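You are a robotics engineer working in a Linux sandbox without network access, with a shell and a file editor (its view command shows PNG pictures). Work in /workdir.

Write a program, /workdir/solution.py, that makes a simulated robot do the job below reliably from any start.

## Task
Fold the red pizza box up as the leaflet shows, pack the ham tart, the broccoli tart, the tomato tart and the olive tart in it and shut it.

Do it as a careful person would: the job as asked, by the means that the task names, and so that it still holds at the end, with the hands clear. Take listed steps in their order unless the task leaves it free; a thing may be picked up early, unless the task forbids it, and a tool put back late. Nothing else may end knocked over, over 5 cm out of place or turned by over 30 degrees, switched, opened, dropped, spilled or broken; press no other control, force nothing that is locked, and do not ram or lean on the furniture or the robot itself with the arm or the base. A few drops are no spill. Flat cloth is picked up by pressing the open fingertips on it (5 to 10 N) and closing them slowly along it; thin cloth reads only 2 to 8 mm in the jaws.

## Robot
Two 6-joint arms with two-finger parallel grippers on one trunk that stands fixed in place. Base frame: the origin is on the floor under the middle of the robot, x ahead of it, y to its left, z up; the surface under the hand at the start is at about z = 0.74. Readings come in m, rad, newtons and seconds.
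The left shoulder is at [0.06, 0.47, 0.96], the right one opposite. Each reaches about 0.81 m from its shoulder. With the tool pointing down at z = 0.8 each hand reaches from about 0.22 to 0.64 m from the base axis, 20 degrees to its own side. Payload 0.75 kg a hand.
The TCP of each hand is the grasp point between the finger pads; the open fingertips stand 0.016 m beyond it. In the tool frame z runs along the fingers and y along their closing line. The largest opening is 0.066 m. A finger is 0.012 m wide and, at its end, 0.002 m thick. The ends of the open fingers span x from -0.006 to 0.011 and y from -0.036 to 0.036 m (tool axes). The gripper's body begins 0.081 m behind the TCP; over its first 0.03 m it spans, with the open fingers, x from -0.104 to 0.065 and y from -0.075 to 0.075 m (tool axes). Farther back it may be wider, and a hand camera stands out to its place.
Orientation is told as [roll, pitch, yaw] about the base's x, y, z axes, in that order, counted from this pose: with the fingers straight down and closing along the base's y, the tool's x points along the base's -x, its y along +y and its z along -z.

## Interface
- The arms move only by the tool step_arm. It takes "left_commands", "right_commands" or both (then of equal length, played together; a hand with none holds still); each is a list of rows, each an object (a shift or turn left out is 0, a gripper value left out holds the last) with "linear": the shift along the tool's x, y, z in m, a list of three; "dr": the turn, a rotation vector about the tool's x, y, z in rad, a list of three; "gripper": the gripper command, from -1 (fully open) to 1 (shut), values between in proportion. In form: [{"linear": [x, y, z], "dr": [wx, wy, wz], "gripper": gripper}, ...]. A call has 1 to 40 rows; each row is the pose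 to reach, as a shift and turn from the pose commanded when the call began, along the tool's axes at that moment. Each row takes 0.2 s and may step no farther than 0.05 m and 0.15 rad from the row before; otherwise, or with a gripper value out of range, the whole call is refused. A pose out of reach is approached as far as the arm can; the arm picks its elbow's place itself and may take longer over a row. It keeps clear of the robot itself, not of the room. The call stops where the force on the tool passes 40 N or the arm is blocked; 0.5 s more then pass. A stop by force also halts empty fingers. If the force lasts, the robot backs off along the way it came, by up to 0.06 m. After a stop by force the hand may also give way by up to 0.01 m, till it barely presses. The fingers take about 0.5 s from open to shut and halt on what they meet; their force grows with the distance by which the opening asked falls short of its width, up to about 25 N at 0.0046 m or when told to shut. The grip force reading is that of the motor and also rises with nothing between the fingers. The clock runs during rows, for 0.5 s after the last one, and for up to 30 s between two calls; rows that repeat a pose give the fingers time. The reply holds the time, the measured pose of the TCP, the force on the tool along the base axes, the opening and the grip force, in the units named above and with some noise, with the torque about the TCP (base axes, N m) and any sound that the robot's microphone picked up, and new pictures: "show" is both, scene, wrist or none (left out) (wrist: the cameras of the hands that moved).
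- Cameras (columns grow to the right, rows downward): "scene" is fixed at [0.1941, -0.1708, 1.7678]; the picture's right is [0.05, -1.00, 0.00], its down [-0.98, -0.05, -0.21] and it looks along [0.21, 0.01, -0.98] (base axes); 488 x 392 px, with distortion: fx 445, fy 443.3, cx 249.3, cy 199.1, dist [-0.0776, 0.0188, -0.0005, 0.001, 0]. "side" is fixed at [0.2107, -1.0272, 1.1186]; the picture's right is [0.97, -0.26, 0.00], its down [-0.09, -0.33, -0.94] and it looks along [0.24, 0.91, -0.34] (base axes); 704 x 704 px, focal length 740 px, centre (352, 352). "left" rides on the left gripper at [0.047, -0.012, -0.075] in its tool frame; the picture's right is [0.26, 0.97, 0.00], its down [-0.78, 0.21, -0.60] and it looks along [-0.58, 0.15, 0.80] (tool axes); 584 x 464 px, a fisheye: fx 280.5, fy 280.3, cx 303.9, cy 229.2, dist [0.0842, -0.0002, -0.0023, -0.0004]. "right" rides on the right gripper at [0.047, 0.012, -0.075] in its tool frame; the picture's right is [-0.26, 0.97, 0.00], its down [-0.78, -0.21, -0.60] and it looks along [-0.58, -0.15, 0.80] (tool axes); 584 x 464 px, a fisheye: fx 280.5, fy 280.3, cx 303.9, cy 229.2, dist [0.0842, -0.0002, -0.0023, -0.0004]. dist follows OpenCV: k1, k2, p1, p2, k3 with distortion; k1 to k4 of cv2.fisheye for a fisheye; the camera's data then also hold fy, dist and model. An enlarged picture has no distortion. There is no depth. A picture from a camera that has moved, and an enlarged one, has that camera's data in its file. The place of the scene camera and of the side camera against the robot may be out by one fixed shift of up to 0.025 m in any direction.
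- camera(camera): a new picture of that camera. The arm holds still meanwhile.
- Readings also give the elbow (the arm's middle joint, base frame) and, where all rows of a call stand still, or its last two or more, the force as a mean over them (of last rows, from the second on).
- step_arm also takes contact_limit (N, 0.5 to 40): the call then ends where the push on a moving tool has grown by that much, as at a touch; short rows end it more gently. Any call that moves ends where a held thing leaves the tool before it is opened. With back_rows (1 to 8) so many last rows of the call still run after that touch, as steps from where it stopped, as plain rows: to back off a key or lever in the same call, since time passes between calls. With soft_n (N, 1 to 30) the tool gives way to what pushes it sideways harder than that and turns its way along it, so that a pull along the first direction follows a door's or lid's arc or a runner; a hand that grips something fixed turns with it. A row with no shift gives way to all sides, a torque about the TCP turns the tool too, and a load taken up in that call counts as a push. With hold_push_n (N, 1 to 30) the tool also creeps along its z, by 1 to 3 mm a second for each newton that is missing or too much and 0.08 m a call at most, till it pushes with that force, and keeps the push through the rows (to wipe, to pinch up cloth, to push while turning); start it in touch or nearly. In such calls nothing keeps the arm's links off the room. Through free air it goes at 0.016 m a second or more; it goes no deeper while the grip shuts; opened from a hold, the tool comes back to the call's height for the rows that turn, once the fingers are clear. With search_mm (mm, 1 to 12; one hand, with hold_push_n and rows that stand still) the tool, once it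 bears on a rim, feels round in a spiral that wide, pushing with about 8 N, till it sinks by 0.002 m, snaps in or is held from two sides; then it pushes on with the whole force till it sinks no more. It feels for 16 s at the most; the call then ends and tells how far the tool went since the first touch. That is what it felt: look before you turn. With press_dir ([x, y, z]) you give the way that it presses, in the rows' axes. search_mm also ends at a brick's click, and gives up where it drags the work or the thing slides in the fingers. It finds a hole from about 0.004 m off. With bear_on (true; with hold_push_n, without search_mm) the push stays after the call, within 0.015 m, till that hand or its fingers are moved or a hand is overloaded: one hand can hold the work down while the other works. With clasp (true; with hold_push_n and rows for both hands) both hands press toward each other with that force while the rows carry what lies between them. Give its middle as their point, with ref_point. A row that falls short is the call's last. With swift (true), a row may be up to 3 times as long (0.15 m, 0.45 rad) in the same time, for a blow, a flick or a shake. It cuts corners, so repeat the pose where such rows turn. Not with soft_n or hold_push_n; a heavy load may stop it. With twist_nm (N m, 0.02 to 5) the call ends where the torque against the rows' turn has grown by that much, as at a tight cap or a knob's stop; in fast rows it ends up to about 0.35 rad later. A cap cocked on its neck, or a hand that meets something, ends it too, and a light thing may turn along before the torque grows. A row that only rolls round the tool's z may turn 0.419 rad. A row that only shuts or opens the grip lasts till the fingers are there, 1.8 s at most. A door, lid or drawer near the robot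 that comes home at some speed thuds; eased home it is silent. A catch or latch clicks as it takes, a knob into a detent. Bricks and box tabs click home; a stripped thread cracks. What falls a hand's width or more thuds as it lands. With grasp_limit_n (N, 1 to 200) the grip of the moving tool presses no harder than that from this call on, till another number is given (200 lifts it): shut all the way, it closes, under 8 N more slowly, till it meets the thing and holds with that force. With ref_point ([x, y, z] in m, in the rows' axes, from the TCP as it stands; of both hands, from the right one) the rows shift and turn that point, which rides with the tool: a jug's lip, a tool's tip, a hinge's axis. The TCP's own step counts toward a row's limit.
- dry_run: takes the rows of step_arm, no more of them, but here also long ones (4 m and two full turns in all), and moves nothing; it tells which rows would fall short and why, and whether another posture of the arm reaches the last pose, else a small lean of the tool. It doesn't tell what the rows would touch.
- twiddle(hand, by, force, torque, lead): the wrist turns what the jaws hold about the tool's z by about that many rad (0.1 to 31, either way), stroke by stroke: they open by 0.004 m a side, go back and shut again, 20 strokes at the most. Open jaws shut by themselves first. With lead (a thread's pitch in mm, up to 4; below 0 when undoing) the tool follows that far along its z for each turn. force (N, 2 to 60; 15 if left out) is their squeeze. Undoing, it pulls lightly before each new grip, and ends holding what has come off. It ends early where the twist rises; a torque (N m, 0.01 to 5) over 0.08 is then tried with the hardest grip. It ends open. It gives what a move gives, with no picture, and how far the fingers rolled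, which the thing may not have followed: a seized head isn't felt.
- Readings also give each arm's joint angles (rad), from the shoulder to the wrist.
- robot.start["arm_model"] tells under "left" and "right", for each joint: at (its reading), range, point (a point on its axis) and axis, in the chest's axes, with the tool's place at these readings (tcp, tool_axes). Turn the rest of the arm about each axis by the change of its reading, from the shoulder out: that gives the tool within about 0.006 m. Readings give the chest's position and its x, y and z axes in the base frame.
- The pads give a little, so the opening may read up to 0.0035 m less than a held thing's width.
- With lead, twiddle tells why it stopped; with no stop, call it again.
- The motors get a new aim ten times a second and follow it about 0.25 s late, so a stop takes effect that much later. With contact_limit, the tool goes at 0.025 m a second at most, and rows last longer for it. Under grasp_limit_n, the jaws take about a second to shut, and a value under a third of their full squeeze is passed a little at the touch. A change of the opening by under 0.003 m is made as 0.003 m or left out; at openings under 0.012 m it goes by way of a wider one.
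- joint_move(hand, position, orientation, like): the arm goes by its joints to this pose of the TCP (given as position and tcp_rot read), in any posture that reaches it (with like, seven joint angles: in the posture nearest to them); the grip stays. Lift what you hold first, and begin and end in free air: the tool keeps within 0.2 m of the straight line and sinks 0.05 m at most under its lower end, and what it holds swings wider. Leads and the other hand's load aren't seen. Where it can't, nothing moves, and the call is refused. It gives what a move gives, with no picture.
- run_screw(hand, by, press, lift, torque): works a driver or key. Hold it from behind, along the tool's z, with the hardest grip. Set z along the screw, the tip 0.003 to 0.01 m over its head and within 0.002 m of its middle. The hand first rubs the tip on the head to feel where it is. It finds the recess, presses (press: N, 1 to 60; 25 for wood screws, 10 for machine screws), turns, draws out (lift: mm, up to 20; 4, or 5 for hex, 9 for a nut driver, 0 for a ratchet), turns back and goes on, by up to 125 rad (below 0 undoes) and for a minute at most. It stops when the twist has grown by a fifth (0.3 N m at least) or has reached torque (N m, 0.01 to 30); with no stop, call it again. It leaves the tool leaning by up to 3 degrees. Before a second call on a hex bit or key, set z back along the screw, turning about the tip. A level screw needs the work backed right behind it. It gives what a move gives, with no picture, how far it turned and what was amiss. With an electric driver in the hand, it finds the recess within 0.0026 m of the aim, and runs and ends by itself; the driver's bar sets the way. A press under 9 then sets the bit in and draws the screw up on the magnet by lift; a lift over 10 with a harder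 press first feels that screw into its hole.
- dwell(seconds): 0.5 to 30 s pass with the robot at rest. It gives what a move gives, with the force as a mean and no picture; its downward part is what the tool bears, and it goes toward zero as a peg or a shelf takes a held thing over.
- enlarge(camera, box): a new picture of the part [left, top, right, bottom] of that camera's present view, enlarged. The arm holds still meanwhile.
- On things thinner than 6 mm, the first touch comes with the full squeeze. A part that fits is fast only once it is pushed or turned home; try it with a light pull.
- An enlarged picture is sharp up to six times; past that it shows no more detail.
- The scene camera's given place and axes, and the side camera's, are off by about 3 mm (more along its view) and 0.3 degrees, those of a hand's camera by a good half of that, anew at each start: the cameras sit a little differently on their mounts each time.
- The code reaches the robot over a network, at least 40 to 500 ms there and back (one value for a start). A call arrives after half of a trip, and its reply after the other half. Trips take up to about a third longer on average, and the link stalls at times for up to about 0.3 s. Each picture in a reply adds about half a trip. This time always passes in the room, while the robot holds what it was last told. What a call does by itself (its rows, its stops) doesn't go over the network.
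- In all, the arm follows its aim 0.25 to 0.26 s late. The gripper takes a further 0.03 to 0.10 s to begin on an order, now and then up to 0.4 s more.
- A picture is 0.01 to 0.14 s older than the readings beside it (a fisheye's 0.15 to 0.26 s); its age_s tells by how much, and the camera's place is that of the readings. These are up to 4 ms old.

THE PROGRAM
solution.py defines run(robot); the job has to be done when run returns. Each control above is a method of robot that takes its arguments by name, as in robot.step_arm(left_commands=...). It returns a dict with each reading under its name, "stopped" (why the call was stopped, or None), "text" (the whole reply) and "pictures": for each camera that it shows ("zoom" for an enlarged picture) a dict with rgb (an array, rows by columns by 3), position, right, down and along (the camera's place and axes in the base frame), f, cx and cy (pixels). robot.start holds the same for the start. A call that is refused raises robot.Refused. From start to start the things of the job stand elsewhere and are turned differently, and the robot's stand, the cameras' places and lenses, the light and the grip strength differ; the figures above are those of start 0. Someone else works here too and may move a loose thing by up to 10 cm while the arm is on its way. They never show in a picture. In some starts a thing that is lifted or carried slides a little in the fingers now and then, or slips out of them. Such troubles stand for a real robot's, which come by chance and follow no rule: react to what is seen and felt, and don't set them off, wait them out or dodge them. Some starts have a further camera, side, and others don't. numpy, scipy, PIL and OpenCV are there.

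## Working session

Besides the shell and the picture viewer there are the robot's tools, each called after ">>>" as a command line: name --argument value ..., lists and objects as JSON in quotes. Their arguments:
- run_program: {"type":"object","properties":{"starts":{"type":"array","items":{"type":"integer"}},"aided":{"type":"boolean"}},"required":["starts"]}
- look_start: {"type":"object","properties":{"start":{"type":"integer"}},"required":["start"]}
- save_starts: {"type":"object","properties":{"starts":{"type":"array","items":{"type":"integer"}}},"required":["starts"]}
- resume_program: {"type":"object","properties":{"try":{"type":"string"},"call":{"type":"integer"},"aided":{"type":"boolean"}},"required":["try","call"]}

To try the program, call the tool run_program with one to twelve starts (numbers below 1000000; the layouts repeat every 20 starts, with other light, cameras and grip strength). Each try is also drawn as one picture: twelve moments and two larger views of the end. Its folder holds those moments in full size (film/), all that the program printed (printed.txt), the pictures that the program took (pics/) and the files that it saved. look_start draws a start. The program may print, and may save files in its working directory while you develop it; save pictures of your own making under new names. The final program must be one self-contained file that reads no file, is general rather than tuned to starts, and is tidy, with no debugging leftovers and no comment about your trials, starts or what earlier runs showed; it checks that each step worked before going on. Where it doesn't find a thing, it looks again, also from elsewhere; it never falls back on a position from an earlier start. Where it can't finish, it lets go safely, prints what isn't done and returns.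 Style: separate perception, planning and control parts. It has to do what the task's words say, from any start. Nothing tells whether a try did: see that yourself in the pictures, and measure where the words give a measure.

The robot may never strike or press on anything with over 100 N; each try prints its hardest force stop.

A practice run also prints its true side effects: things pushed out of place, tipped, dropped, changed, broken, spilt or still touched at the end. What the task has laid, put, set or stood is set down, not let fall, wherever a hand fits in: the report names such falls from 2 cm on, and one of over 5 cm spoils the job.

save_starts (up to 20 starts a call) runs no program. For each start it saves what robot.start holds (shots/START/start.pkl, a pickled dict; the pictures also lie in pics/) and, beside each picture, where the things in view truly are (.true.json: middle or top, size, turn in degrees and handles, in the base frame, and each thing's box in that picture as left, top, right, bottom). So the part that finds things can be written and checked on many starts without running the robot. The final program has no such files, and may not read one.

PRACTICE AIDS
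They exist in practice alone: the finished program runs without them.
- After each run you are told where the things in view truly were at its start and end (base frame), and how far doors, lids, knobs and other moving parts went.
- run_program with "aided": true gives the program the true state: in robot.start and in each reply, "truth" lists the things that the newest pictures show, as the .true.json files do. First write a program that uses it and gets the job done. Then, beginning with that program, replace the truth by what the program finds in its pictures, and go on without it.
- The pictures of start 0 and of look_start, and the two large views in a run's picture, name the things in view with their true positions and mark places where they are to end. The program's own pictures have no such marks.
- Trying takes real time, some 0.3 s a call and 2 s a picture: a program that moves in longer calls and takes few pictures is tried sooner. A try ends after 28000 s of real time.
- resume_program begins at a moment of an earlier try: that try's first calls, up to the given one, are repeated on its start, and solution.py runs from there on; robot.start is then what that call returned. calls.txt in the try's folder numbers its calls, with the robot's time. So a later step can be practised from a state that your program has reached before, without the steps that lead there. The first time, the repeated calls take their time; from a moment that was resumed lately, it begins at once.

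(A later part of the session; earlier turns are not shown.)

```bash
cd /workdir && ./lg 076 1029 | grep -n -i "take\|put" | head -30; cat dev/f_ctl.py
```

```text
208:take ham right 60.0 -16.0 [0.6 0.1 2.1] 44.1 3.9
209:put True 90.0 [1.1 1.4 1.7] 43.7 [387. -212.]
218:take broccoli right 15.0 0.0 [-1.6 0.4 0.2] 45.6 1.1
219:put True 15.0 [0.8 1.4 1.9] 45.6 [387. -212.]
226:take tomato left -90.0 0.0 [-0.2 -0.4 -0.] 44.1 2.7
227:put True -45.0 [0.7 -0.6 2.8] 44.1 [387. -212.]
231:take tomato right 30.0 0.0 [0.5 -1.6 -3.7] 41.8 2.0
232:put True -15.0 [-1.5 0.7 2.3] 42.2 [387. -212.]
239:take olive right 15.0 -16.0 [0.6 -0.1 -3.] 40.3 9.1
240:put False 0.0 [126. 132.3 -3.1] 40.3 [387. -212.]
245:take olive right 15.0 -16.0 [1.8 -0.4 -4.8] 39.9 2.0
246:put False 0.0 [125.7 130.6 -4.4] 39.9 [387. -212.]
251:take olive right 15.0 -16.0 [-2. -0.7 -0.6] 42.9 3.7
252:put True 0.0 [0.3 -0.1 3.8] 42.6 [387. -212.]
# ---------------------------------------------------------------------------
# Control
# ---------------------------------------------------------------------------


class Arm:
    """Turns true tool poses into commands, allowing for soft, sticky, offset joints."""

    STIFFNESS = vec(165, 245, 420, 50, 115, 15)
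    FRICTION = vec(0.7, 4.5, 5.0, 2.5, 2.5, 2.5) * 0.001
    LOAD_FRICTION = vec(0, 28, 0, 0, 0, 0) * 0.001
    WEIGHT = 15.0
    SAG = vec(0, 49, 25, 70, 25, 0) * 0.001

    def __init__(self, side, reply):
        self.side = side
        self.kin = Kinematics(side)
        self.bias, self.lean = np.zeros(6), np.zeros(6)
        self.read(reply)
        view = View(reply["pictures"][side])
        self.mount = (self.read_R.T @ (view.p - self.read_p), self.read_R.T @ view.R)
        self.forget()
        self.restart()

    def read(self, reply):
        side = self.side
        self.read_p = np.array(reply[side + "_position"])
        self.read_R = Rotation.from_euler("xyz", reply[side + "_tcp_rot"]).as_matrix() @ TOOL_DOWN
        self.width = reply[side + "_width"]
        self.grip_force = reply[side + "_grip_force"]  # dev
        self.force = np.array(reply[side + "_contact_force"])  # dev
        q = self.kin.inverse(self.read_p, self.read_R)
        self.q = np.delete(reply[side + "_joint angles"], 2) if q is None else q

    def restart(self):
        """After a stop the robot commands the pose that keeps the tool where it is."""
        self.goal = Way(*self.pose(), self.goal.width)
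        self.lean[:] = 0
        self.command = (self.read_p, self.read_R) if self.joints(self.goal) is None else self.aim(self.goal)
        self.adrift = True

    def forget(self):
        """Drop the calibration."""
        self.offset, self.shift, self.seat = np.zeros(6), np.zeros(3), np.zeros(6)
        self.goal = Way(*self.pose(), self.width)

    def pose(self, q=None):
        """Where the tool truly is at these (or the present) joint readings."""
        p, R = self.kin.forward((self.q if q is None else q) + self.offset)
        return p + self.shift, R

    def camera(self, q=None):
        p, R = self.pose(q)
        return p + R @ (self.mount[0] + self.seat[:3]), R @ rot(self.seat[3:]) @ self.mount[1]

    def view(self, picture):
        view = View(picture)
        view.mask_hand(self.read_p, self.read_R, self.width)
        view.p, view.R = self.camera()
        view.pivot = self.pose()[0]
        return view

    def joints(self, way):
        q = self.kin.inverse(way.p - self.shift, way.R)
        return None if q is None else q - self.offset

    def posture(self, way):
        """The joint readings for a pose that has to be reached."""
        q = self.joints(way)
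        if q is None:
            raise Failure(f"the {self.side} hand can't reach that far")
        return q

    def within_reach(self, way):
        return way.shifted(-self.kin.overreach(way.p - self.shift, way.R))

    def margin(self, ways):
        """The least room (rad) left in any joint along a path; below 0 if the arm can't follow it."""
        postures = [self.joints(way) for way in ways]
        room = min(map(self.kin.margin, postures))
        return -0.1 if room > 0 and np.ptp([q[5] for q in postures]) > np.pi else room

    def aim(self, way):
        """The pose to command so that the tool comes to rest at the way point."""
        q, before = self.posture(way), self.joints(self.goal)
        if before is not None:
            self.lean = np.clip(self.lean + (q - before) / 0.002, -1, 1)
            self.bias *= np.exp(-np.abs(q - before).max() / 0.3)
        self.goal = way
        p, R, axes, points = self.kin.chain(q)
        lever = np.cross(axes, p - 0.1 * R[:, 2] - points)[:, 2]
        borne = max(0.0, 1 + way.force[2] / self.WEIGHT)
        friction = self.lean * (self.FRICTION + self.LOAD_FRICTION * np.abs(lever) * borne)
        load = (np.cross(axes, p - points) @ way.force + axes @ way.torque) / self.STIFFNESS
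        return self.kin.forward(q + self.bias + friction + self.SAG * lever + load)

    def learn_error(self):
        """Fold what is left of the position error into the next commands."""
        error = self.posture(self.goal) - self.q
        off = np.abs(error) > 0.0008
        self.bias = np.clip(self.bias + error * off, -0.03, 0.03)
        self.lean = np.where(off, np.sign(error), self.lean)

    def error(self):
        return np.linalg.norm(self.pose()[0] - self.goal.p)


class Rig:
    """The robot: plays paths on its arms and takes pictures."""

    ROW_SHIFT, ROW_TURN, ROWS = 0.048, 0.145, 40

    def __init__(self, robot):
        self.robot = robot
        self.reply = robot.start
        self.clicks = 0
        self.arms = {side: Arm(side, robot.start) for side in ("left", "right")}
        self.left, self.right = self.arms["left"], self.arms["right"]

    def note(self, reply):
        if "left_position" in reply:
            self.reply = reply
            self.clicks += sum(line.count("click") for line in reply["text"].splitlines() if line.startswith("heard"))
            for arm in self.arms.values():
                arm.read(reply)
        return reply

    def anchor(self, arm):
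        """Make the commanded pose known exactly; only in free air."""
        p, R = arm.aim(Way(*arm.pose(), arm.goal.width))
        angles = Rotation.from_matrix(R @ TOOL_DOWN).as_euler("xyz")
        self.note(self.robot.joint_move(hand=arm.side, position=p.tolist(), orientation=angles.tolist()))
        arm.command, arm.adrift = (p, R), False

    def play(self, paths, speed=0.03, turn=0.1, hold=1, **options):
        """Move arms through their way points (speed in m, turn in rad a row); True unless stopped."""
        rows = {arm: self._rows(arm, ways, speed, turn) for arm, ways in paths.items()}
        count = max(len(r) for r in rows.values()) + hold
        for r in rows.values():
            r += [r[-1]] * (count - len(r))
        for first in range(0, count, self.ROWS):
            calls = {}
            for arm, r in rows.items():
                part, (p0, R0) = r[first:first + self.ROWS], arm.command
                calls[arm.side + "_commands"] = [
                    {"linear": (R0.T @ (w.p - p0)).tolist(), "dr": rotvec(R0.T @ w.R).tolist(),
                     "gripper": float(np.clip(1 - 2 * w.width / OPEN, -1, 1))} for w in part]
                arm.command = (part[-1].p, part[-1].R)
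            reply = self.note(self.robot.step_arm(**calls, **options))
            for arm in self.arms.values():
                arm.adrift |= f"{arm.side} hand out of reach" in reply["text"]
                if reply["stopped"]:
                    arm.restart()
            if reply["stopped"]:
                return False
        return True

    def _rows(self, arm, ways, speed, turn):
        def steps(a, b, shift, angle):
            need = max(np.linalg.norm(b.p - a.p) / shift, np.linalg.norm(rotvec(a.R.T @ b.R)) / angle)
            count = max(1, int(np.ceil(need - 1e-6)))
            return [a.toward(b, (i + 1) / count) for i in range(count)]

        rows, last = [], Way(*arm.command, arm.goal.width)
        for way in ways:
            for step in steps(arm.goal, way, speed, turn):
                row = Way(*arm.aim(step), step.width)
                rows += steps(last, row, self.ROW_SHIFT, self.ROW_TURN)
                last = row
        return rows

    def move(self, arm, ways, **options):
        return self.play({arm: ways}, **options)

    def withdraw(self, arm, ways, **options):
        """Follow a path that leads out of the work to its end, also if the hand is stopped on the way."""
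        for _ in range(4):
            if self.move(arm, ways, **options):
                return
            nearest = np.argmin([np.linalg.norm(way.p - arm.goal.p) + 0.05 * np.linalg.norm(way.R - arm.goal.R)
                                 for way in ways])
            ways = ways[min(nearest + 1, len(ways) - 1):]
        raise Failure(f"the {arm.side} hand is stuck")

    def travel(self, arm, way, height, **options):
        """Go to a pose by way of a safe height, turning the wrist as its joints allow."""
        if arm.adrift:
            self.anchor(arm)
        start = replace(arm.goal, force=np.zeros(3), torque=np.zeros(3))
        ends = [arm.within_reach(w.shifted(Z * max(0.0, height - w.p[2]))) for w in (start, way)]
        q0, q1 = (arm.posture(w) for w in ends)
        count = 1 + int(np.abs(q1 - q0).max() / 0.12)
        ways = [arm.within_reach(replace(ends[0].toward(ends[1], t), R=arm.pose(q0 + (q1 - q0) * t)[1]))
                for t in np.linspace(0, 1, count + 1)]
        return self.move(arm, ways + [way], speed=0.04, turn=0.14, **options)

    def approach(self, arm, ways, speed=0.014):
        """Close in by stages, making sure at each that nothing holds the hand back; then trim it."""
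        for way in ways:
            ahead = unit(way.p - arm.goal.p + 1e-9)
            if not self.move(arm, [way], speed=speed) or (way.p - arm.pose()[0]) @ ahead > 10 * MM:
                arm.adrift = True
                raise Blocked(f"something is in the way of the {arm.side} hand")
        self.settle(arm)

    def check(self, *arms, tolerance=16 * MM):
        """Make sure that hands at work are about where they are meant to be."""
        for arm in arms:
            if self.reply["stopped"] or arm.error() > tolerance:
                raise Blocked(f"the {arm.side} hand is off its path")

    def dwell(self, seconds):
        self.note(self.robot.dwell(seconds=seconds))

    def picture(self, arm):
        """What the resting hand's camera sees."""
        return arm.view(self.note(self.robot.camera(camera=arm.side))["pictures"][arm.side])

    def settle(self, arm, tolerance=0.8 * MM, tries=3):
        """Trim a free hand onto its goal."""
        for _ in range(tries):
            if arm.error() < tolerance:
                break
            arm.learn_error()
            self.move(arm, [arm.goal], hold=2)
```

>>> run_program --starts '[2003,2024,2047,2068,2089,2112,2133,2156,2177,2185,2200,2221]' --aided false

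```text
start 2003: the program ran to its end; ended at 2043 s after 850 calls; force stops 0; side effects: none; picture: runs/077_start2003/film.png
truly, at the start (base frame, m): red pizza box middle [0.409, -0.199, 0.741], turned 141.0 degrees; ham tart middle [0.411, 0.237, 0.759], turned 84.0 degrees; red pizza box inside top [0.408, -0.201, 0.743], turned 141.0 degrees; broccoli tart middle [0.388, 0.155, 0.759], turned -6.0 degrees; tomato tart middle [0.499, 0.227, 0.759], turned -136.0 degrees; olive tart middle [0.457, 0.129, 0.759], turned -88.0 degrees; serving slate middle [0.45, 0.188, 0.744], turned -96.0 degrees; red pizza box right side middle [0.321, -0.129, 0.741], turned to 0.0 degrees (shut 90.0, open 0.0); red pizza box right front ear middle [0.395, -0.037, 0.741], turned to -0.0 degrees (shut 90.0, open 0.0); red pizza box right back ear middle [0.247, -0.22, 0.741], turned to 0.0 degrees (shut 90.0, open 0.0); red pizza box front wall middle [0.483, -0.107, 0.741], turned to -0.0 degrees (shut 90.0, open 0.0); red pizza box back wall middle [0.335, -0.292, 0.741], turned to -0.0 degrees (shut 90.0, open 0.0); red pizza box wall top middle [0.502, -0.084, 0.741], turned to -0.0 degrees (shut 90.0, open 0.0); red pizza box inner wall middle [0.52, -0.061, 0.741], turned to -0.0 degrees (shut 90.0, open 0.0); small salt pot middle [0.48, 0.51, 0.766], turned 90.0 degrees; red pizza box right lid wing middle [0.182, -0.318, 0.741], turned to 0.0 degrees (shut 90.0, open 0.0)
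truly, at the end (base frame, m): red pizza box middle [0.388, -0.222, 0.741], turned -179.0 degrees; ham tart middle [0.392, -0.277, 0.754], turned -38.0 degrees; red pizza box inside top [0.388, -0.224, 0.743], turned -179.0 degrees; broccoli tart middle [0.437, -0.232, 0.754], turned -35.0 degrees; tomato tart middle [0.346, -0.232, 0.754], turned -168.0 degrees; olive tart middle [0.392, -0.19, 0.754], turned -119.0 degrees; red pizza box lid middle [0.389, -0.229, 0.791], turned to 94.4 degrees (shut 90.0, open 0.0); red pizza box right back ear middle [0.333, -0.311, 0.768], turned to 89.5 degrees (shut 90.0, open 0.0); red pizza box right lid wing middle [0.306, -0.228, 0.77], turned to 89.1 degrees (shut 90.0, open 0.0); red pizza box back wall middle [0.39, -0.314, 0.768], turned to 87.7 degrees (shut 90.0, open 0.0); red pizza box right side middle [0.302, -0.223, 0.768], turned to 89.7 degrees (shut 90.0, open 0.0); red pizza box wall top middle [0.387, -0.133, 0.795], turned to 80.6 degrees (shut 90.0, open 0.0); red pizza box left back ear middle [0.447, -0.309, 0.768], turned to 89.5 degrees (shut 90.0, open 0.0); red pizza box left lid wing middle [0.47, -0.225, 0.77], turned to 90.4 degrees (shut 90.0, open 0.0); red pizza box right front ear middle [0.33, -0.134, 0.768], turned to 89.6 degrees (shut 90.0, open 0.0); red pizza box inner wall middle [0.387, -0.137, 0.769], turned to 98.5 degrees (shut 90.0, open 0.0)
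truly, parts that move: red pizza box right side turns from 90 (shut) to 0 (open) degrees: 0 at the start, 0 to 148.4 on the way, 89.7 at the end; red pizza box right front ear turns from 90 (shut) to 0 (open) degrees: -0 at the start, -34.9 to 136.2 on the way, 89.6 at the end; red pizza box right back ear turns from 90 (shut) to 0 (open) degrees: 0 at the start, -34.8 to 139.5 on the way, 89.5 at the end; red pizza box front wall turns from 90 (shut) to 0 (open) degrees: -0 at the start, -6.1 to 90.6 on the way, 89.5 at the end; red pizza box back wall turns from 90 (shut) to 0 (open) degrees: -0 at the start, -2.1 to 90.5 on the way, 87.7 at the end; red pizza box wall top turns from 90 (shut) to 0 (open) degrees: -0 at the start, -1.4 to 82.5 on the way, 80.6 at the end; red pizza box inner wall turns from 90 (shut) to 0 (open) degrees: -0 at the start, -0 to 155.7 on the way, 98.5 at the end; red pizza box right lid wing turns from 90 (shut) to 0 (open) degrees: 0 at the start, 0 to 150 on the way, 89.1 at the end
The box is folded up, packed and shut.

start 2024: the program ran to its end; ended at 2210 s after 1005 calls; force stops 4, the hardest at 40 N; side effects: none; picture: runs/077_start2024/film.png
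truly, at the start (base frame, m): red pizza box middle [0.332, -0.212, 0.741], turned 154.0 degrees; ham tart middle [0.381, 0.224, 0.759], turned 7.0 degrees; red pizza box inside top [0.331, -0.214, 0.743], turned 154.0 degrees; broccoli tart middle [0.323, 0.121, 0.757], turned -37.0 degrees; tomato tart middle [0.471, 0.185, 0.759], turned -134.0 degrees; olive tart middle [0.442, 0.063, 0.759], turned -133.0 degrees; serving slate middle [0.425, 0.144, 0.744], turned -94.0 degrees; red pizza box right front ear middle [0.281, -0.057, 0.741], turned to -0.0 degrees (shut 90.0, open 0.0); red pizza box inner wall middle [0.409, -0.052, 0.741], turned to -0.0 degrees (shut 90.0, open 0.0); red pizza box right side middle [0.23, -0.163, 0.741], turned to 0.0 degrees (shut 90.0, open 0.0); red pizza box front wall middle [0.383, -0.105, 0.741], turned to -0.0 degrees (shut 90.0, open 0.0); red pizza box wall top middle [0.396, -0.078, 0.741], turned to -0.0 degrees (shut 90.0, open 0.0); red pizza box right back ear middle [0.179, -0.269, 0.741], turned to 0.0 degrees (shut 90.0, open 0.0); red pizza box left front ear middle [0.485, -0.155, 0.741], turned to -0.0 degrees (shut 90.0, open 0.0); red pizza box back wall middle [0.281, -0.319, 0.741], turned to -0.0 degrees (shut 90.0, open 0.0); red pizza box left side middle [0.434, -0.261, 0.741], turned to -0.0 degrees (shut 90.0, open 0.0)
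truly, at the end (base frame, m): red pizza box middle [0.387, -0.214, 0.741], turned -179.0 degrees; ham tart middle [0.392, -0.27, 0.754], turned -114.0 degrees; red pizza box inside top [0.387, -0.215, 0.743], turned -179.0 degrees; broccoli tart middle [0.435, -0.222, 0.754], turned -50.0 degrees; tomato tart middle [0.346, -0.227, 0.754], turned 177.0 degrees; olive tart middle [0.391, -0.181, 0.754], turned -165.0 degrees; red pizza box lid middle [0.388, -0.221, 0.791], turned to 94.4 degrees (shut 90.0, open 0.0); red pizza box right back ear middle [0.331, -0.303, 0.768], turned to 89.6 degrees (shut 90.0, open 0.0); red pizza box right lid wing middle [0.305, -0.219, 0.77], turned to 89.5 degrees (shut 90.0, open 0.0); red pizza box back wall middle [0.389, -0.306, 0.768], turned to 87.7 degrees (shut 90.0, open 0.0); red pizza box right side middle [0.301, -0.215, 0.768], turned to 89.7 degrees (shut 90.0, open 0.0); red pizza box left back ear middle [0.446, -0.301, 0.768], turned to 89.6 degrees (shut 90.0, open 0.0); red pizza box wall top middle [0.386, -0.125, 0.795], turned to 79.2 degrees (shut 90.0, open 0.0); red pizza box left lid wing middle [0.47, -0.217, 0.77], turned to 90.0 degrees (shut 90.0, open 0.0); red pizza box right front ear middle [0.329, -0.126, 0.768], turned to 89.6 degrees (shut 90.0, open 0.0); red pizza box inner wall middle [0.386, -0.129, 0.77], turned to 99.9 degrees (shut 90.0, open 0.0)
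truly, parts that move: red pizza box right front ear turns from 90 (shut) to 0 (open) degrees: -0 at the start, -26.6 to 135.7 on the way, 89.6 at the end; red pizza box inner wall turns from 90 (shut) to 0 (open) degrees: -0 at the start, -0 to 155.1 on the way, 99.9 at the end; red pizza box right side turns from 90 (shut) to 0 (open) degrees: 0 at the start, 0 to 145.8 on the way, 89.7 at the end; red pizza box front wall turns from 90 (shut) to 0 (open) degrees: -0 at the start, -0.1 to 95.4 on the way, 89.6 at the end; red pizza box wall top turns from 90 (shut) to 0 (open) degrees: -0 at the start, -4.9 to 81 on the way, 79.2 at the end; red pizza box right back ear turns from 90 (shut) to 0 (open) degrees: 0 at the start, -26.6 to 138.6 on the way, 89.6 at the end; red pizza box left front ear turns from 90 (shut) to 0 (open) degrees: -0 at the start, -30.9 to 136.5 on the way, 89.6 at the end; red pizza box back wall turns from 90 (shut) to 0 (open) degrees: -0 at the start, -0.2 to 90.5 on the way, 87.7 at the end
The box is folded up, packed and shut.

start 2047: the program ran to its end; ended at 2279 s after 904 calls; force stops 4, the hardest at 48 N; side effects: none; picture: runs/077_start2047/film.png
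truly, at the start (base frame, m): red pizza box middle [0.333, -0.194, 0.741], turned -161.0 degrees; ham tart middle [0.333, 0.275, 0.756], turned -79.0 degrees; red pizza box inside top [0.334, -0.196, 0.743], turned -161.0 degrees; broccoli tart middle [0.313, 0.161, 0.756], turned 135.0 degrees; tomato tart middle [0.473, 0.232, 0.759], turned -140.0 degrees; olive tart middle [0.482, 0.107, 0.759], turned 163.0 degrees; red pizza box front wall middle [0.294, -0.083, 0.741], turned to -0.0 degrees (shut 90.0, open 0.0); red pizza box wall top middle [0.284, -0.054, 0.741], turned to -0.0 degrees (shut 90.0, open 0.0); serving slate middle [0.422, 0.196, 0.744], turned -100.0 degrees; red pizza box left front ear middle [0.401, -0.046, 0.741], turned to -0.0 degrees (shut 90.0, open 0.0); red pizza box inner wall middle [0.275, -0.027, 0.741], turned to -0.0 degrees (shut 90.0, open 0.0); red pizza box left side middle [0.44, -0.157, 0.741], turned to 0.0 degrees (shut 90.0, open 0.0); red pizza box right front ear middle [0.188, -0.12, 0.741], turned to -0.0 degrees (shut 90.0, open 0.0); red pizza box right side middle [0.226, -0.232, 0.741], turned to 0.0 degrees (shut 90.0, open 0.0); red pizza box back wall middle [0.372, -0.306, 0.741], turned to -0.0 degrees (shut 90.0, open 0.0); red pizza box left back ear middle [0.478, -0.268, 0.741], turned to 0.0 degrees (shut 90.0, open 0.0)
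truly, at the end (base frame, m): red pizza box middle [0.396, -0.219, 0.741], turned 179.0 degrees; ham tart middle [0.395, -0.276, 0.754], turned 83.0 degrees; red pizza box inside top [0.396, -0.22, 0.743], turned 179.0 degrees; broccoli tart middle [0.438, -0.233, 0.754], turned 18.0 degrees; tomato tart middle [0.353, -0.233, 0.754], turned 175.0 degrees; olive tart middle [0.398, -0.187, 0.754], turned 137.0 degrees; red pizza box lid middle [0.396, -0.226, 0.791], turned to 94.4 degrees (shut 90.0, open 0.0); red pizza box right back ear middle [0.337, -0.306, 0.768], turned to 89.5 degrees (shut 90.0, open 0.0); red pizza box back wall middle [0.394, -0.311, 0.768], turned to 87.8 degrees (shut 90.0, open 0.0); red pizza box right lid wing middle [0.316, -0.221, 0.77], turned to 95.0 degrees (shut 90.0, open 0.0); red pizza box right side middle [0.31, -0.216, 0.768], turned to 89.7 degrees (shut 90.0, open 0.0); red pizza box left back ear middle [0.451, -0.309, 0.768], turned to 89.5 degrees (shut 90.0, open 0.0); red pizza box wall top middle [0.399, -0.13, 0.795], turned to 89.1 degrees (shut 90.0, open 0.0); red pizza box left lid wing middle [0.477, -0.225, 0.77], turned to 92.0 degrees (shut 90.0, open 0.0); serving slate middle [0.424, 0.195, 0.744], turned -100.0 degrees; red pizza box left side middle [0.483, -0.221, 0.768], turned to 89.7 degrees (shut 90.0, open 0.0)
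truly, parts that move: red pizza box front wall turns from 90 (shut) to 0 (open) degrees: -0 at the start, -0.1 to 94.1 on the way, 89.5 at the end; red pizza box wall top turns from 90 (shut) to 0 (open) degrees: -0 at the start, -2.9 to 91.9 on the way, 89.1 at the end; red pizza box left front ear turns from 90 (shut) to 0 (open) degrees: -0 at the start, -28.6 to 136.5 on the way, 89.6 at the end; red pizza box inner wall turns from 90 (shut) to 0 (open) degrees: -0 at the start, -0 to 155.3 on the way, 90.1 at the end; red pizza box left side turns from 90 (shut) to 0 (open) degrees: 0 at the start, 0 to 148.4 on the way, 89.7 at the end; red pizza box right front ear turns from 90 (shut) to 0 (open) degrees: -0 at the start, -36.5 to 136.6 on the way, 89.6 at the end; red pizza box right side turns from 90 (shut) to 0 (open) degrees: 0 at the start, 0 to 148.8 on the way, 89.7 at the end; red pizza box back wall turns from 90 (shut) to 0 (open) degrees: -0 at the start, -0.4 to 90.5 on the way, 87.8 at the end
The box is folded up, packed and shut.

start 2068: the program ran to its end; ended at 1970 s after 868 calls; force stops 1, the hardest at 49 N; side effects: none; picture: runs/077_start2068/film.png
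truly, at the start (base frame, m): red pizza box middle [0.369, -0.369, 0.741], turned -169.0 degrees; ham tart middle [0.44, 0.04, 0.759], turned -80.0 degrees; red pizza box inside top [0.369, -0.371, 0.743], turned -169.0 degrees; broccoli tart middle [0.357, 0.069, 0.756], turned -11.0 degrees; tomato tart middle [0.525, 0.048, 0.759], turned 177.0 degrees; olive tart middle [0.539, -0.119, 0.756], turned -84.0 degrees; red pizza box front wall middle [0.346, -0.253, 0.741], turned to -0.0 degrees (shut 90.0, open 0.0); red pizza box wall top middle [0.341, -0.224, 0.741], turned to -0.0 degrees (shut 90.0, open 0.0); serving slate middle [0.46, -0.015, 0.744], turned -90.0 degrees; red pizza box inner wall middle [0.335, -0.195, 0.741], turned to -0.0 degrees (shut 90.0, open 0.0); red pizza box right front ear middle [0.236, -0.275, 0.741], turned to -0.0 degrees (shut 90.0, open 0.0); red pizza box left front ear middle [0.457, -0.232, 0.741], turned to -0.0 degrees (shut 90.0, open 0.0); red pizza box right side middle [0.258, -0.391, 0.741], turned to 0.0 degrees (shut 90.0, open 0.0); red pizza box left side middle [0.48, -0.348, 0.741], turned to 0.0 degrees (shut 90.0, open 0.0); red pizza box back wall middle [0.391, -0.485, 0.741], turned to -0.0 degrees (shut 90.0, open 0.0); red pizza box right back ear middle [0.28, -0.506, 0.741], turned to 0.0 degrees (shut 90.0, open 0.0)
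truly, at the end (base frame, m): red pizza box middle [0.383, -0.245, 0.741], turned -180.0 degrees; ham tart middle [0.386, -0.301, 0.754], turned -53.0 degrees; red pizza box inside top [0.383, -0.247, 0.743], turned -180.0 degrees; broccoli tart middle [0.428, -0.259, 0.754], turned -86.0 degrees; tomato tart middle [0.343, -0.26, 0.754], turned 116.0 degrees; olive tart middle [0.385, -0.214, 0.754], turned -76.0 degrees; red pizza box lid middle [0.383, -0.252, 0.791], turned to 94.4 degrees (shut 90.0, open 0.0); red pizza box right lid wing middle [0.301, -0.25, 0.77], turned to 88.9 degrees (shut 90.0, open 0.0); red pizza box right back ear middle [0.326, -0.334, 0.768], turned to 89.6 degrees (shut 90.0, open 0.0); red pizza box right side middle [0.297, -0.246, 0.768], turned to 89.7 degrees (shut 90.0, open 0.0); red pizza box back wall middle [0.384, -0.338, 0.768], turned to 87.7 degrees (shut 90.0, open 0.0); red pizza box wall top middle [0.383, -0.157, 0.795], turned to 78.5 degrees (shut 90.0, open 0.0); red pizza box left back ear middle [0.441, -0.334, 0.768], turned to 89.5 degrees (shut 90.0, open 0.0); red pizza box right front ear middle [0.326, -0.157, 0.768], turned to 89.6 degrees (shut 90.0, open 0.0); red pizza box inner wall middle [0.383, -0.161, 0.77], turned to 100.6 degrees (shut 90.0, open 0.0); red pizza box lid flap middle [0.383, -0.165, 0.766], turned to 85.4 degrees (shut 90.0, open 0.0)
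truly, parts that move: red pizza box front wall turns from 90 (shut) to 0 (open) degrees: -0 at the start, -0.1 to 91.2 on the way, 89.6 at the end; red pizza box wall top turns from 90 (shut) to 0 (open) degrees: -0 at the start, -4.5 to 80.3 on the way, 78.5 at the end; red pizza box inner wall turns from 90 (shut) to 0 (open) degrees: -0 at the start, -0 to 155.2 on the way, 100.6 at the end; red pizza box right front ear turns from 90 (shut) to 0 (open) degrees: -0 at the start, -27.4 to 136.1 on the way, 89.6 at the end; red pizza box left front ear turns from 90 (shut) to 0 (open) degrees: -0 at the start, -38.8 to 139.4 on the way, 89.6 at the end; red pizza box right side turns from 90 (shut) to 0 (open) degrees: 0 at the start, 0 to 146.1 on the way, 89.7 at the end; red pizza box left side turns from 90 (shut) to 0 (open) degrees: 0 at the start, 0 to 149.4 on the way, 89.7 at the end; red pizza box back wall turns from 90 (shut) to 0 (open) degrees: -0 at the start, -0.3 to 90.5 on the way, 87.7 at the end
The box is folded up, packed and shut.

start 2089: the program ran to its end; ended at 1992 s after 913 calls; force stops 1, the hardest at 40 N; side effects: none; picture: runs/077_start2089/film.png
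truly, at the start (base frame, m): red pizza box middle [0.339, -0.308, 0.741], turned 175.0 degrees; ham tart middle [0.313, 0.109, 0.757], turned 82.0 degrees; red pizza box inside top [0.339, -0.31, 0.743], turned 175.0 degrees; broccoli tart middle [0.365, 0.007, 0.759], turned 158.0 degrees; tomato tart middle [0.402, 0.107, 0.759], turned 16.0 degrees; olive tart middle [0.51, -0.047, 0.756], turned 122.0 degrees; red pizza box left side middle [0.452, -0.317, 0.741], turned to 0.0 degrees (shut 90.0, open 0.0); red pizza box left back ear middle [0.442, -0.434, 0.741], turned to 0.0 degrees (shut 90.0, open 0.0); serving slate middle [0.41, 0.049, 0.744], turned -92.0 degrees; box leaflet middle [0.678, -0.338, 0.873], turned -91.0 degrees; red pizza box back wall middle [0.329, -0.426, 0.741], turned to -0.0 degrees (shut 90.0, open 0.0); red pizza box inner wall middle [0.353, -0.131, 0.741], turned to -0.0 degrees (shut 90.0, open 0.0); red pizza box left front ear middle [0.461, -0.2, 0.741], turned to -0.0 degrees (shut 90.0, open 0.0); red pizza box left lid wing middle [0.423, -0.55, 0.741], turned to 0.0 degrees (shut 90.0, open 0.0); red pizza box wall top middle [0.351, -0.16, 0.741], turned to -0.0 degrees (shut 90.0, open 0.0); red pizza box front wall middle [0.348, -0.19, 0.741], turned to -0.0 degrees (shut 90.0, open 0.0)
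truly, at the end (base frame, m): red pizza box middle [0.385, -0.218, 0.741], turned -180.0 degrees; ham tart middle [0.391, -0.275, 0.754], turned 116.0 degrees; red pizza box inside top [0.385, -0.219, 0.743], turned -180.0 degrees; broccoli tart middle [0.43, -0.228, 0.754], turned 157.0 degrees; tomato tart middle [0.341, -0.227, 0.754], turned 16.0 degrees; olive tart middle [0.386, -0.189, 0.754], turned -162.0 degrees; red pizza box lid middle [0.385, -0.225, 0.791], turned to 94.4 degrees (shut 90.0, open 0.0); red pizza box right back ear middle [0.328, -0.306, 0.768], turned to 89.6 degrees (shut 90.0, open 0.0); red pizza box right lid wing middle [0.302, -0.223, 0.77], turned to 88.1 degrees (shut 90.0, open 0.0); red pizza box back wall middle [0.386, -0.31, 0.768], turned to 87.8 degrees (shut 90.0, open 0.0); red pizza box right side middle [0.298, -0.218, 0.768], turned to 89.6 degrees (shut 90.0, open 0.0); red pizza box wall top middle [0.384, -0.129, 0.795], turned to 79.4 degrees (shut 90.0, open 0.0); red pizza box left back ear middle [0.443, -0.306, 0.768], turned to 89.7 degrees (shut 90.0, open 0.0); red pizza box left lid wing middle [0.466, -0.221, 0.77], turned to 92.8 degrees (shut 90.0, open 0.0); small salt pot middle [0.43, 0.36, 0.766], turned 90.0 degrees; red pizza box right front ear middle [0.327, -0.13, 0.768], turned to 89.6 degrees (shut 90.0, open 0.0)
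truly, parts that move: red pizza box left side turns from 90 (shut) to 0 (open) degrees: 0 at the start, 0 to 143.6 on the way, 89.6 at the end; red pizza box left back ear turns from 90 (shut) to 0 (open) degrees: 0 at the start, -17 to 139.3 on the way, 89.7 at the end; red pizza box back wall turns from 90 (shut) to 0 (open) degrees: -0 at the start, -0.5 to 90.5 on the way, 87.8 at the end; red pizza box inner wall turns from 90 (shut) to 0 (open) degrees: -0 at the start, -0.1 to 155.1 on the way, 99.7 at the end; red pizza box left front ear turns from 90 (shut) to 0 (open) degrees: -0 at the start, -16.7 to 136.9 on the way, 89.6 at the end; red pizza box left lid wing turns from 90 (shut) to 0 (open) degrees: 0 at the start, 0 to 156.7 on the way, 92.8 at the end; red pizza box wall top turns from 90 (shut) to 0 (open) degrees: -0 at the start, -2.5 to 81.2 on the way, 79.4 at the end; red pizza box front wall turns from 90 (shut) to 0 (open) degrees: -0 at the start, -0.1 to 93 on the way, 89.6 at the end
The box is folded up, packed and shut.

start 2112: the program ran to its end; ended at 2087 s after 940 calls; force stops 3, the hardest at 46 N; side effects: none; picture: runs/077_start2112/film.png
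truly, at the start (base frame, m): red pizza box middle [0.407, -0.288, 0.741], turned 167.0 degrees; ham tart middle [0.339, 0.176, 0.759], turned -39.0 degrees; red pizza box inside top [0.407, -0.29, 0.743], turned 167.0 degrees; broccoli tart middle [0.335, 0.057, 0.759], turned -66.0 degrees; tomato tart middle [0.455, 0.131, 0.759], turned -133.0 degrees; olive tart middle [0.451, 0.043, 0.759], turned -63.0 degrees; serving slate middle [0.409, 0.089, 0.744], turned -93.0 degrees; red pizza box right front ear middle [0.324, -0.148, 0.741], turned to -0.0 degrees (shut 90.0, open 0.0); red pizza box front wall middle [0.434, -0.173, 0.741], turned to -0.0 degrees (shut 90.0, open 0.0); red pizza box wall top middle [0.441, -0.144, 0.741], turned to -0.0 degrees (shut 90.0, open 0.0); red pizza box right side middle [0.297, -0.262, 0.741], turned to -0.0 degrees (shut 90.0, open 0.0); red pizza box inner wall middle [0.448, -0.115, 0.741], turned to -0.0 degrees (shut 90.0, open 0.0); red pizza box left front ear middle [0.544, -0.199, 0.741], turned to -0.0 degrees (shut 90.0, open 0.0); red pizza box left side middle [0.517, -0.314, 0.741], turned to -0.0 degrees (shut 90.0, open 0.0); red pizza box right back ear middle [0.27, -0.376, 0.741], turned to 0.0 degrees (shut 90.0, open 0.0); red pizza box back wall middle [0.38, -0.403, 0.741], turned to -0.0 degrees (shut 90.0, open 0.0)
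truly, at the end (base frame, m): red pizza box middle [0.384, -0.222, 0.741], turned 180.0 degrees; ham tart middle [0.39, -0.275, 0.754], turned 97.0 degrees; red pizza box inside top [0.384, -0.224, 0.743], turned 180.0 degrees; broccoli tart middle [0.431, -0.234, 0.754], turned -83.0 degrees; tomato tart middle [0.345, -0.233, 0.754], turned -180.0 degrees; olive tart middle [0.388, -0.19, 0.754], turned -91.0 degrees; red pizza box lid middle [0.384, -0.229, 0.791], turned to 94.4 degrees (shut 90.0, open 0.0); red pizza box right back ear middle [0.327, -0.31, 0.768], turned to 89.5 degrees (shut 90.0, open 0.0); red pizza box right lid wing middle [0.302, -0.226, 0.77], turned to 88.6 degrees (shut 90.0, open 0.0); red pizza box back wall middle [0.384, -0.314, 0.768], turned to 87.7 degrees (shut 90.0, open 0.0); red pizza box right side middle [0.298, -0.222, 0.768], turned to 89.7 degrees (shut 90.0, open 0.0); red pizza box left back ear middle [0.441, -0.31, 0.768], turned to 89.5 degrees (shut 90.0, open 0.0); red pizza box wall top middle [0.384, -0.133, 0.795], turned to 78.4 degrees (shut 90.0, open 0.0); red pizza box left lid wing middle [0.466, -0.226, 0.77], turned to 90.8 degrees (shut 90.0, open 0.0); red pizza box right front ear middle [0.327, -0.133, 0.768], turned to 89.6 degrees (shut 90.0, open 0.0); red pizza box left side middle [0.471, -0.222, 0.768], turned to 89.7 degrees (shut 90.0, open 0.0)
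truly, parts that move: red pizza box right front ear turns from 90 (shut) to 0 (open) degrees: -0 at the start, -65.2 to 132 on the way, 89.6 at the end; red pizza box front wall turns from 90 (shut) to 0 (open) degrees: -0 at the start, -0.1 to 93.2 on the way, 89.6 at the end; red pizza box wall top turns from 90 (shut) to 0 (open) degrees: -0 at the start, -4.8 to 80.2 on the way, 78.4 at the end; red pizza box right side turns from 90 (shut) to 0 (open) degrees: -0 at the start, -0 to 156.8 on the way, 89.7 at the end; red pizza box inner wall turns from 90 (shut) to 0 (open) degrees: -0 at the start, -0 to 155.5 on the way, 100.7 at the end; red pizza box left front ear turns from 90 (shut) to 0 (open) degrees: -0 at the start, -25.9 to 133.5 on the way, 89.6 at the end; red pizza box left side turns from 90 (shut) to 0 (open) degrees: -0 at the start, -0 to 147 on the way, 89.7 at the end; red pizza box right back ear turns from 90 (shut) to 0 (open) degrees: 0 at the start, -65.1 to 140.1 on the way, 89.5 at the end
The box is folded up, packed and shut.

start 2133: the program ran to its end; ended at 1991 s after 884 calls; force stops 3, the hardest at 42 N; side effects: none; picture: runs/077_start2133/film.png
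truly, at the start (base frame, m): red pizza box middle [0.372, -0.349, 0.741], turned -162.0 degrees; ham tart middle [0.396, 0.18, 0.759], turned -138.0 degrees; red pizza box inside top [0.372, -0.35, 0.743], turned -162.0 degrees; broccoli tart middle [0.322, 0.083, 0.758], turned 23.0 degrees; tomato tart middle [0.507, 0.16, 0.759], turned -53.0 degrees; olive tart middle [0.491, 0.022, 0.759], turned 83.0 degrees; red pizza box wall top middle [0.325, -0.208, 0.741], turned to -0.0 degrees (shut 90.0, open 0.0); red pizza box front wall middle [0.335, -0.236, 0.741], turned to -0.0 degrees (shut 90.0, open 0.0); red pizza box inner wall middle [0.316, -0.18, 0.741], turned to -0.0 degrees (shut 90.0, open 0.0); red pizza box left front ear middle [0.442, -0.202, 0.741], turned to -0.0 degrees (shut 90.0, open 0.0); red pizza box left side middle [0.479, -0.313, 0.741], turned to -0.0 degrees (shut 90.0, open 0.0); red pizza box right front ear middle [0.228, -0.272, 0.741], turned to -0.0 degrees (shut 90.0, open 0.0); serving slate middle [0.43, 0.11, 0.744], turned -109.0 degrees; red pizza box right side middle [0.264, -0.384, 0.741], turned to -0.0 degrees (shut 90.0, open 0.0); box leaflet middle [0.673, -0.238, 0.873], turned -95.0 degrees; red pizza box back wall middle [0.408, -0.461, 0.741], turned to -0.0 degrees (shut 90.0, open 0.0)
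truly, at the end (base frame, m): red pizza box middle [0.393, -0.219, 0.741], turned 178.0 degrees; ham tart middle [0.392, -0.273, 0.754], turned -4.0 degrees; red pizza box inside top [0.393, -0.22, 0.743], turned 178.0 degrees; broccoli tart middle [0.437, -0.234, 0.754], turned 6.0 degrees; tomato tart middle [0.352, -0.23, 0.754], turned -98.0 degrees; olive tart middle [0.392, -0.191, 0.754], turned -37.0 degrees; red pizza box lid middle [0.393, -0.226, 0.791], turned to 94.4 degrees (shut 90.0, open 0.0); red pizza box right back ear middle [0.333, -0.305, 0.768], turned to 89.5 degrees (shut 90.0, open 0.0); red pizza box right lid wing middle [0.31, -0.221, 0.77], turned to 88.1 degrees (shut 90.0, open 0.0); red pizza box back wall middle [0.39, -0.311, 0.768], turned to 87.7 degrees (shut 90.0, open 0.0); red pizza box right side middle [0.306, -0.216, 0.768], turned to 89.7 degrees (shut 90.0, open 0.0); red pizza box left back ear middle [0.448, -0.309, 0.768], turned to 89.5 degrees (shut 90.0, open 0.0); red pizza box wall top middle [0.396, -0.13, 0.795], turned to 78.5 degrees (shut 90.0, open 0.0); red pizza box left lid wing middle [0.473, -0.226, 0.77], turned to 95.3 degrees (shut 90.0, open 0.0); red pizza box right front ear middle [0.339, -0.129, 0.768], turned to 89.6 degrees (shut 90.0, open 0.0); red pizza box left side middle [0.48, -0.221, 0.768], turned to 89.7 degrees (shut 90.0, open 0.0)
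truly, parts that move: red pizza box wall top turns from 90 (shut) to 0 (open) degrees: -0 at the start, -1.5 to 80.4 on the way, 78.5 at the end; red pizza box front wall turns from 90 (shut) to 0 (open) degrees: -0 at the start, -0.1 to 92.6 on the way, 89.6 at the end; red pizza box inner wall turns from 90 (shut) to 0 (open) degrees: -0 at the start, -0 to 155.2 on the way, 100.6 at the end; red pizza box left front ear turns from 90 (shut) to 0 (open) degrees: -0 at the start, -34.7 to 136.6 on the way, 89.6 at the end; red pizza box left side turns from 90 (shut) to 0 (open) degrees: -0 at the start, -0 to 148.6 on the way, 89.7 at the end; red pizza box right front ear turns from 90 (shut) to 0 (open) degrees: -0 at the start, -27.9 to 133.4 on the way, 89.6 at the end; red pizza box right side turns from 90 (shut) to 0 (open) degrees: -0 at the start, -0 to 146.7 on the way, 89.7 at the end; red pizza box back wall turns from 90 (shut) to 0 (open) degrees: -0 at the start, -0.3 to 90.5 on the way, 87.7 at the end
The box is folded up, packed and shut.

start 2156: the program ran to its end; ended at 2182 s after 962 calls; force stops 1, the hardest at 40 N; side effects: none; picture: runs/077_start2156/film.png
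truly, at the start (base frame, m): red pizza box middle [0.419, -0.224, 0.741], turned 167.0 degrees; ham tart middle [0.411, 0.108, 0.759], turned 107.0 degrees; red pizza box inside top [0.418, -0.226, 0.743], turned 167.0 degrees; broccoli tart middle [0.418, 0.011, 0.759], turned -1.0 degrees; tomato tart middle [0.576, 0.159, 0.757], turned -110.0 degrees; olive tart middle [0.576, 0.024, 0.758], turned -46.0 degrees; serving slate middle [0.485, 0.109, 0.744], turned -83.0 degrees; red pizza box right side middle [0.309, -0.198, 0.741], turned to 0.0 degrees (shut 90.0, open 0.0); red pizza box front wall middle [0.446, -0.109, 0.741], turned to -0.0 degrees (shut 90.0, open 0.0); red pizza box right front ear middle [0.336, -0.084, 0.741], turned to -0.0 degrees (shut 90.0, open 0.0); red pizza box inner wall middle [0.46, -0.052, 0.741], turned to -0.0 degrees (shut 90.0, open 0.0); red pizza box back wall middle [0.391, -0.339, 0.741], turned to -0.0 degrees (shut 90.0, open 0.0); red pizza box right back ear middle [0.282, -0.312, 0.741], turned to 0.0 degrees (shut 90.0, open 0.0); red pizza box wall top middle [0.453, -0.08, 0.741], turned to -0.0 degrees (shut 90.0, open 0.0); red pizza box left side middle [0.529, -0.251, 0.741], turned to 0.0 degrees (shut 90.0, open 0.0); red pizza box left front ear middle [0.556, -0.136, 0.741], turned to -0.0 degrees (shut 90.0, open 0.0)
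truly, at the end (base frame, m): red pizza box middle [0.383, -0.217, 0.741], turned -179.0 degrees; ham tart middle [0.387, -0.274, 0.754], turned -13.0 degrees; red pizza box inside top [0.383, -0.219, 0.743], turned -179.0 degrees; broccoli tart middle [0.425, -0.229, 0.754], turned -17.0 degrees; tomato tart middle [0.344, -0.231, 0.754], turned 174.0 degrees; olive tart middle [0.384, -0.186, 0.754], turned 147.0 degrees; red pizza box lid middle [0.383, -0.224, 0.791], turned to 94.5 degrees (shut 90.0, open 0.0); red pizza box right back ear middle [0.328, -0.307, 0.768], turned to 89.5 degrees (shut 90.0, open 0.0); red pizza box right lid wing middle [0.301, -0.224, 0.77], turned to 88.1 degrees (shut 90.0, open 0.0); red pizza box right side middle [0.296, -0.219, 0.768], turned to 89.7 degrees (shut 90.0, open 0.0); red pizza box back wall middle [0.385, -0.31, 0.768], turned to 87.7 degrees (shut 90.0, open 0.0); red pizza box wall top middle [0.381, -0.129, 0.795], turned to 80.4 degrees (shut 90.0, open 0.0); red pizza box left back ear middle [0.442, -0.304, 0.768], turned to 89.6 degrees (shut 90.0, open 0.0); red pizza box right front ear middle [0.324, -0.13, 0.768], turned to 89.6 degrees (shut 90.0, open 0.0); red pizza box left lid wing middle [0.466, -0.22, 0.77], turned to 88.7 degrees (shut 90.0, open 0.0); red pizza box inner wall middle [0.381, -0.133, 0.769], turned to 98.7 degrees (shut 90.0, open 0.0)
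truly, parts that move: red pizza box right side turns from 90 (shut) to 0 (open) degrees: 0 at the start, 0 to 147.6 on the way, 89.7 at the end; red pizza box front wall turns from 90 (shut) to 0 (open) degrees: -0 at the start, -0.1 to 92.2 on the way, 89.6 at the end; red pizza box right front ear turns from 90 (shut) to 0 (open) degrees: -0 at the start, -31.2 to 136.7 on the way, 89.6 at the end; red pizza box inner wall turns from 90 (shut) to 0 (open) degrees: -0 at the start, -0 to 155 on the way, 98.7 at the end; red pizza box back wall turns from 90 (shut) to 0 (open) degrees: -0 at the start, -1.2 to 90.5 on the way, 87.7 at the end; red pizza box right back ear turns from 90 (shut) to 0 (open) degrees: 0 at the start, -31.1 to 140.5 on the way, 89.5 at the end; red pizza box wall top turns from 90 (shut) to 0 (open) degrees: -0 at the start, -3.6 to 82.2 on the way, 80.4 at the end; red pizza box left side turns from 90 (shut) to 0 (open) degrees: 0 at the start, 0 to 148 on the way, 89.7 at the end
The box is folded up, packed and shut.

start 2177: the program ran to its end; ended at 2049 s after 908 calls; force stops 0; side effects: none; picture: runs/077_start2177/film.png
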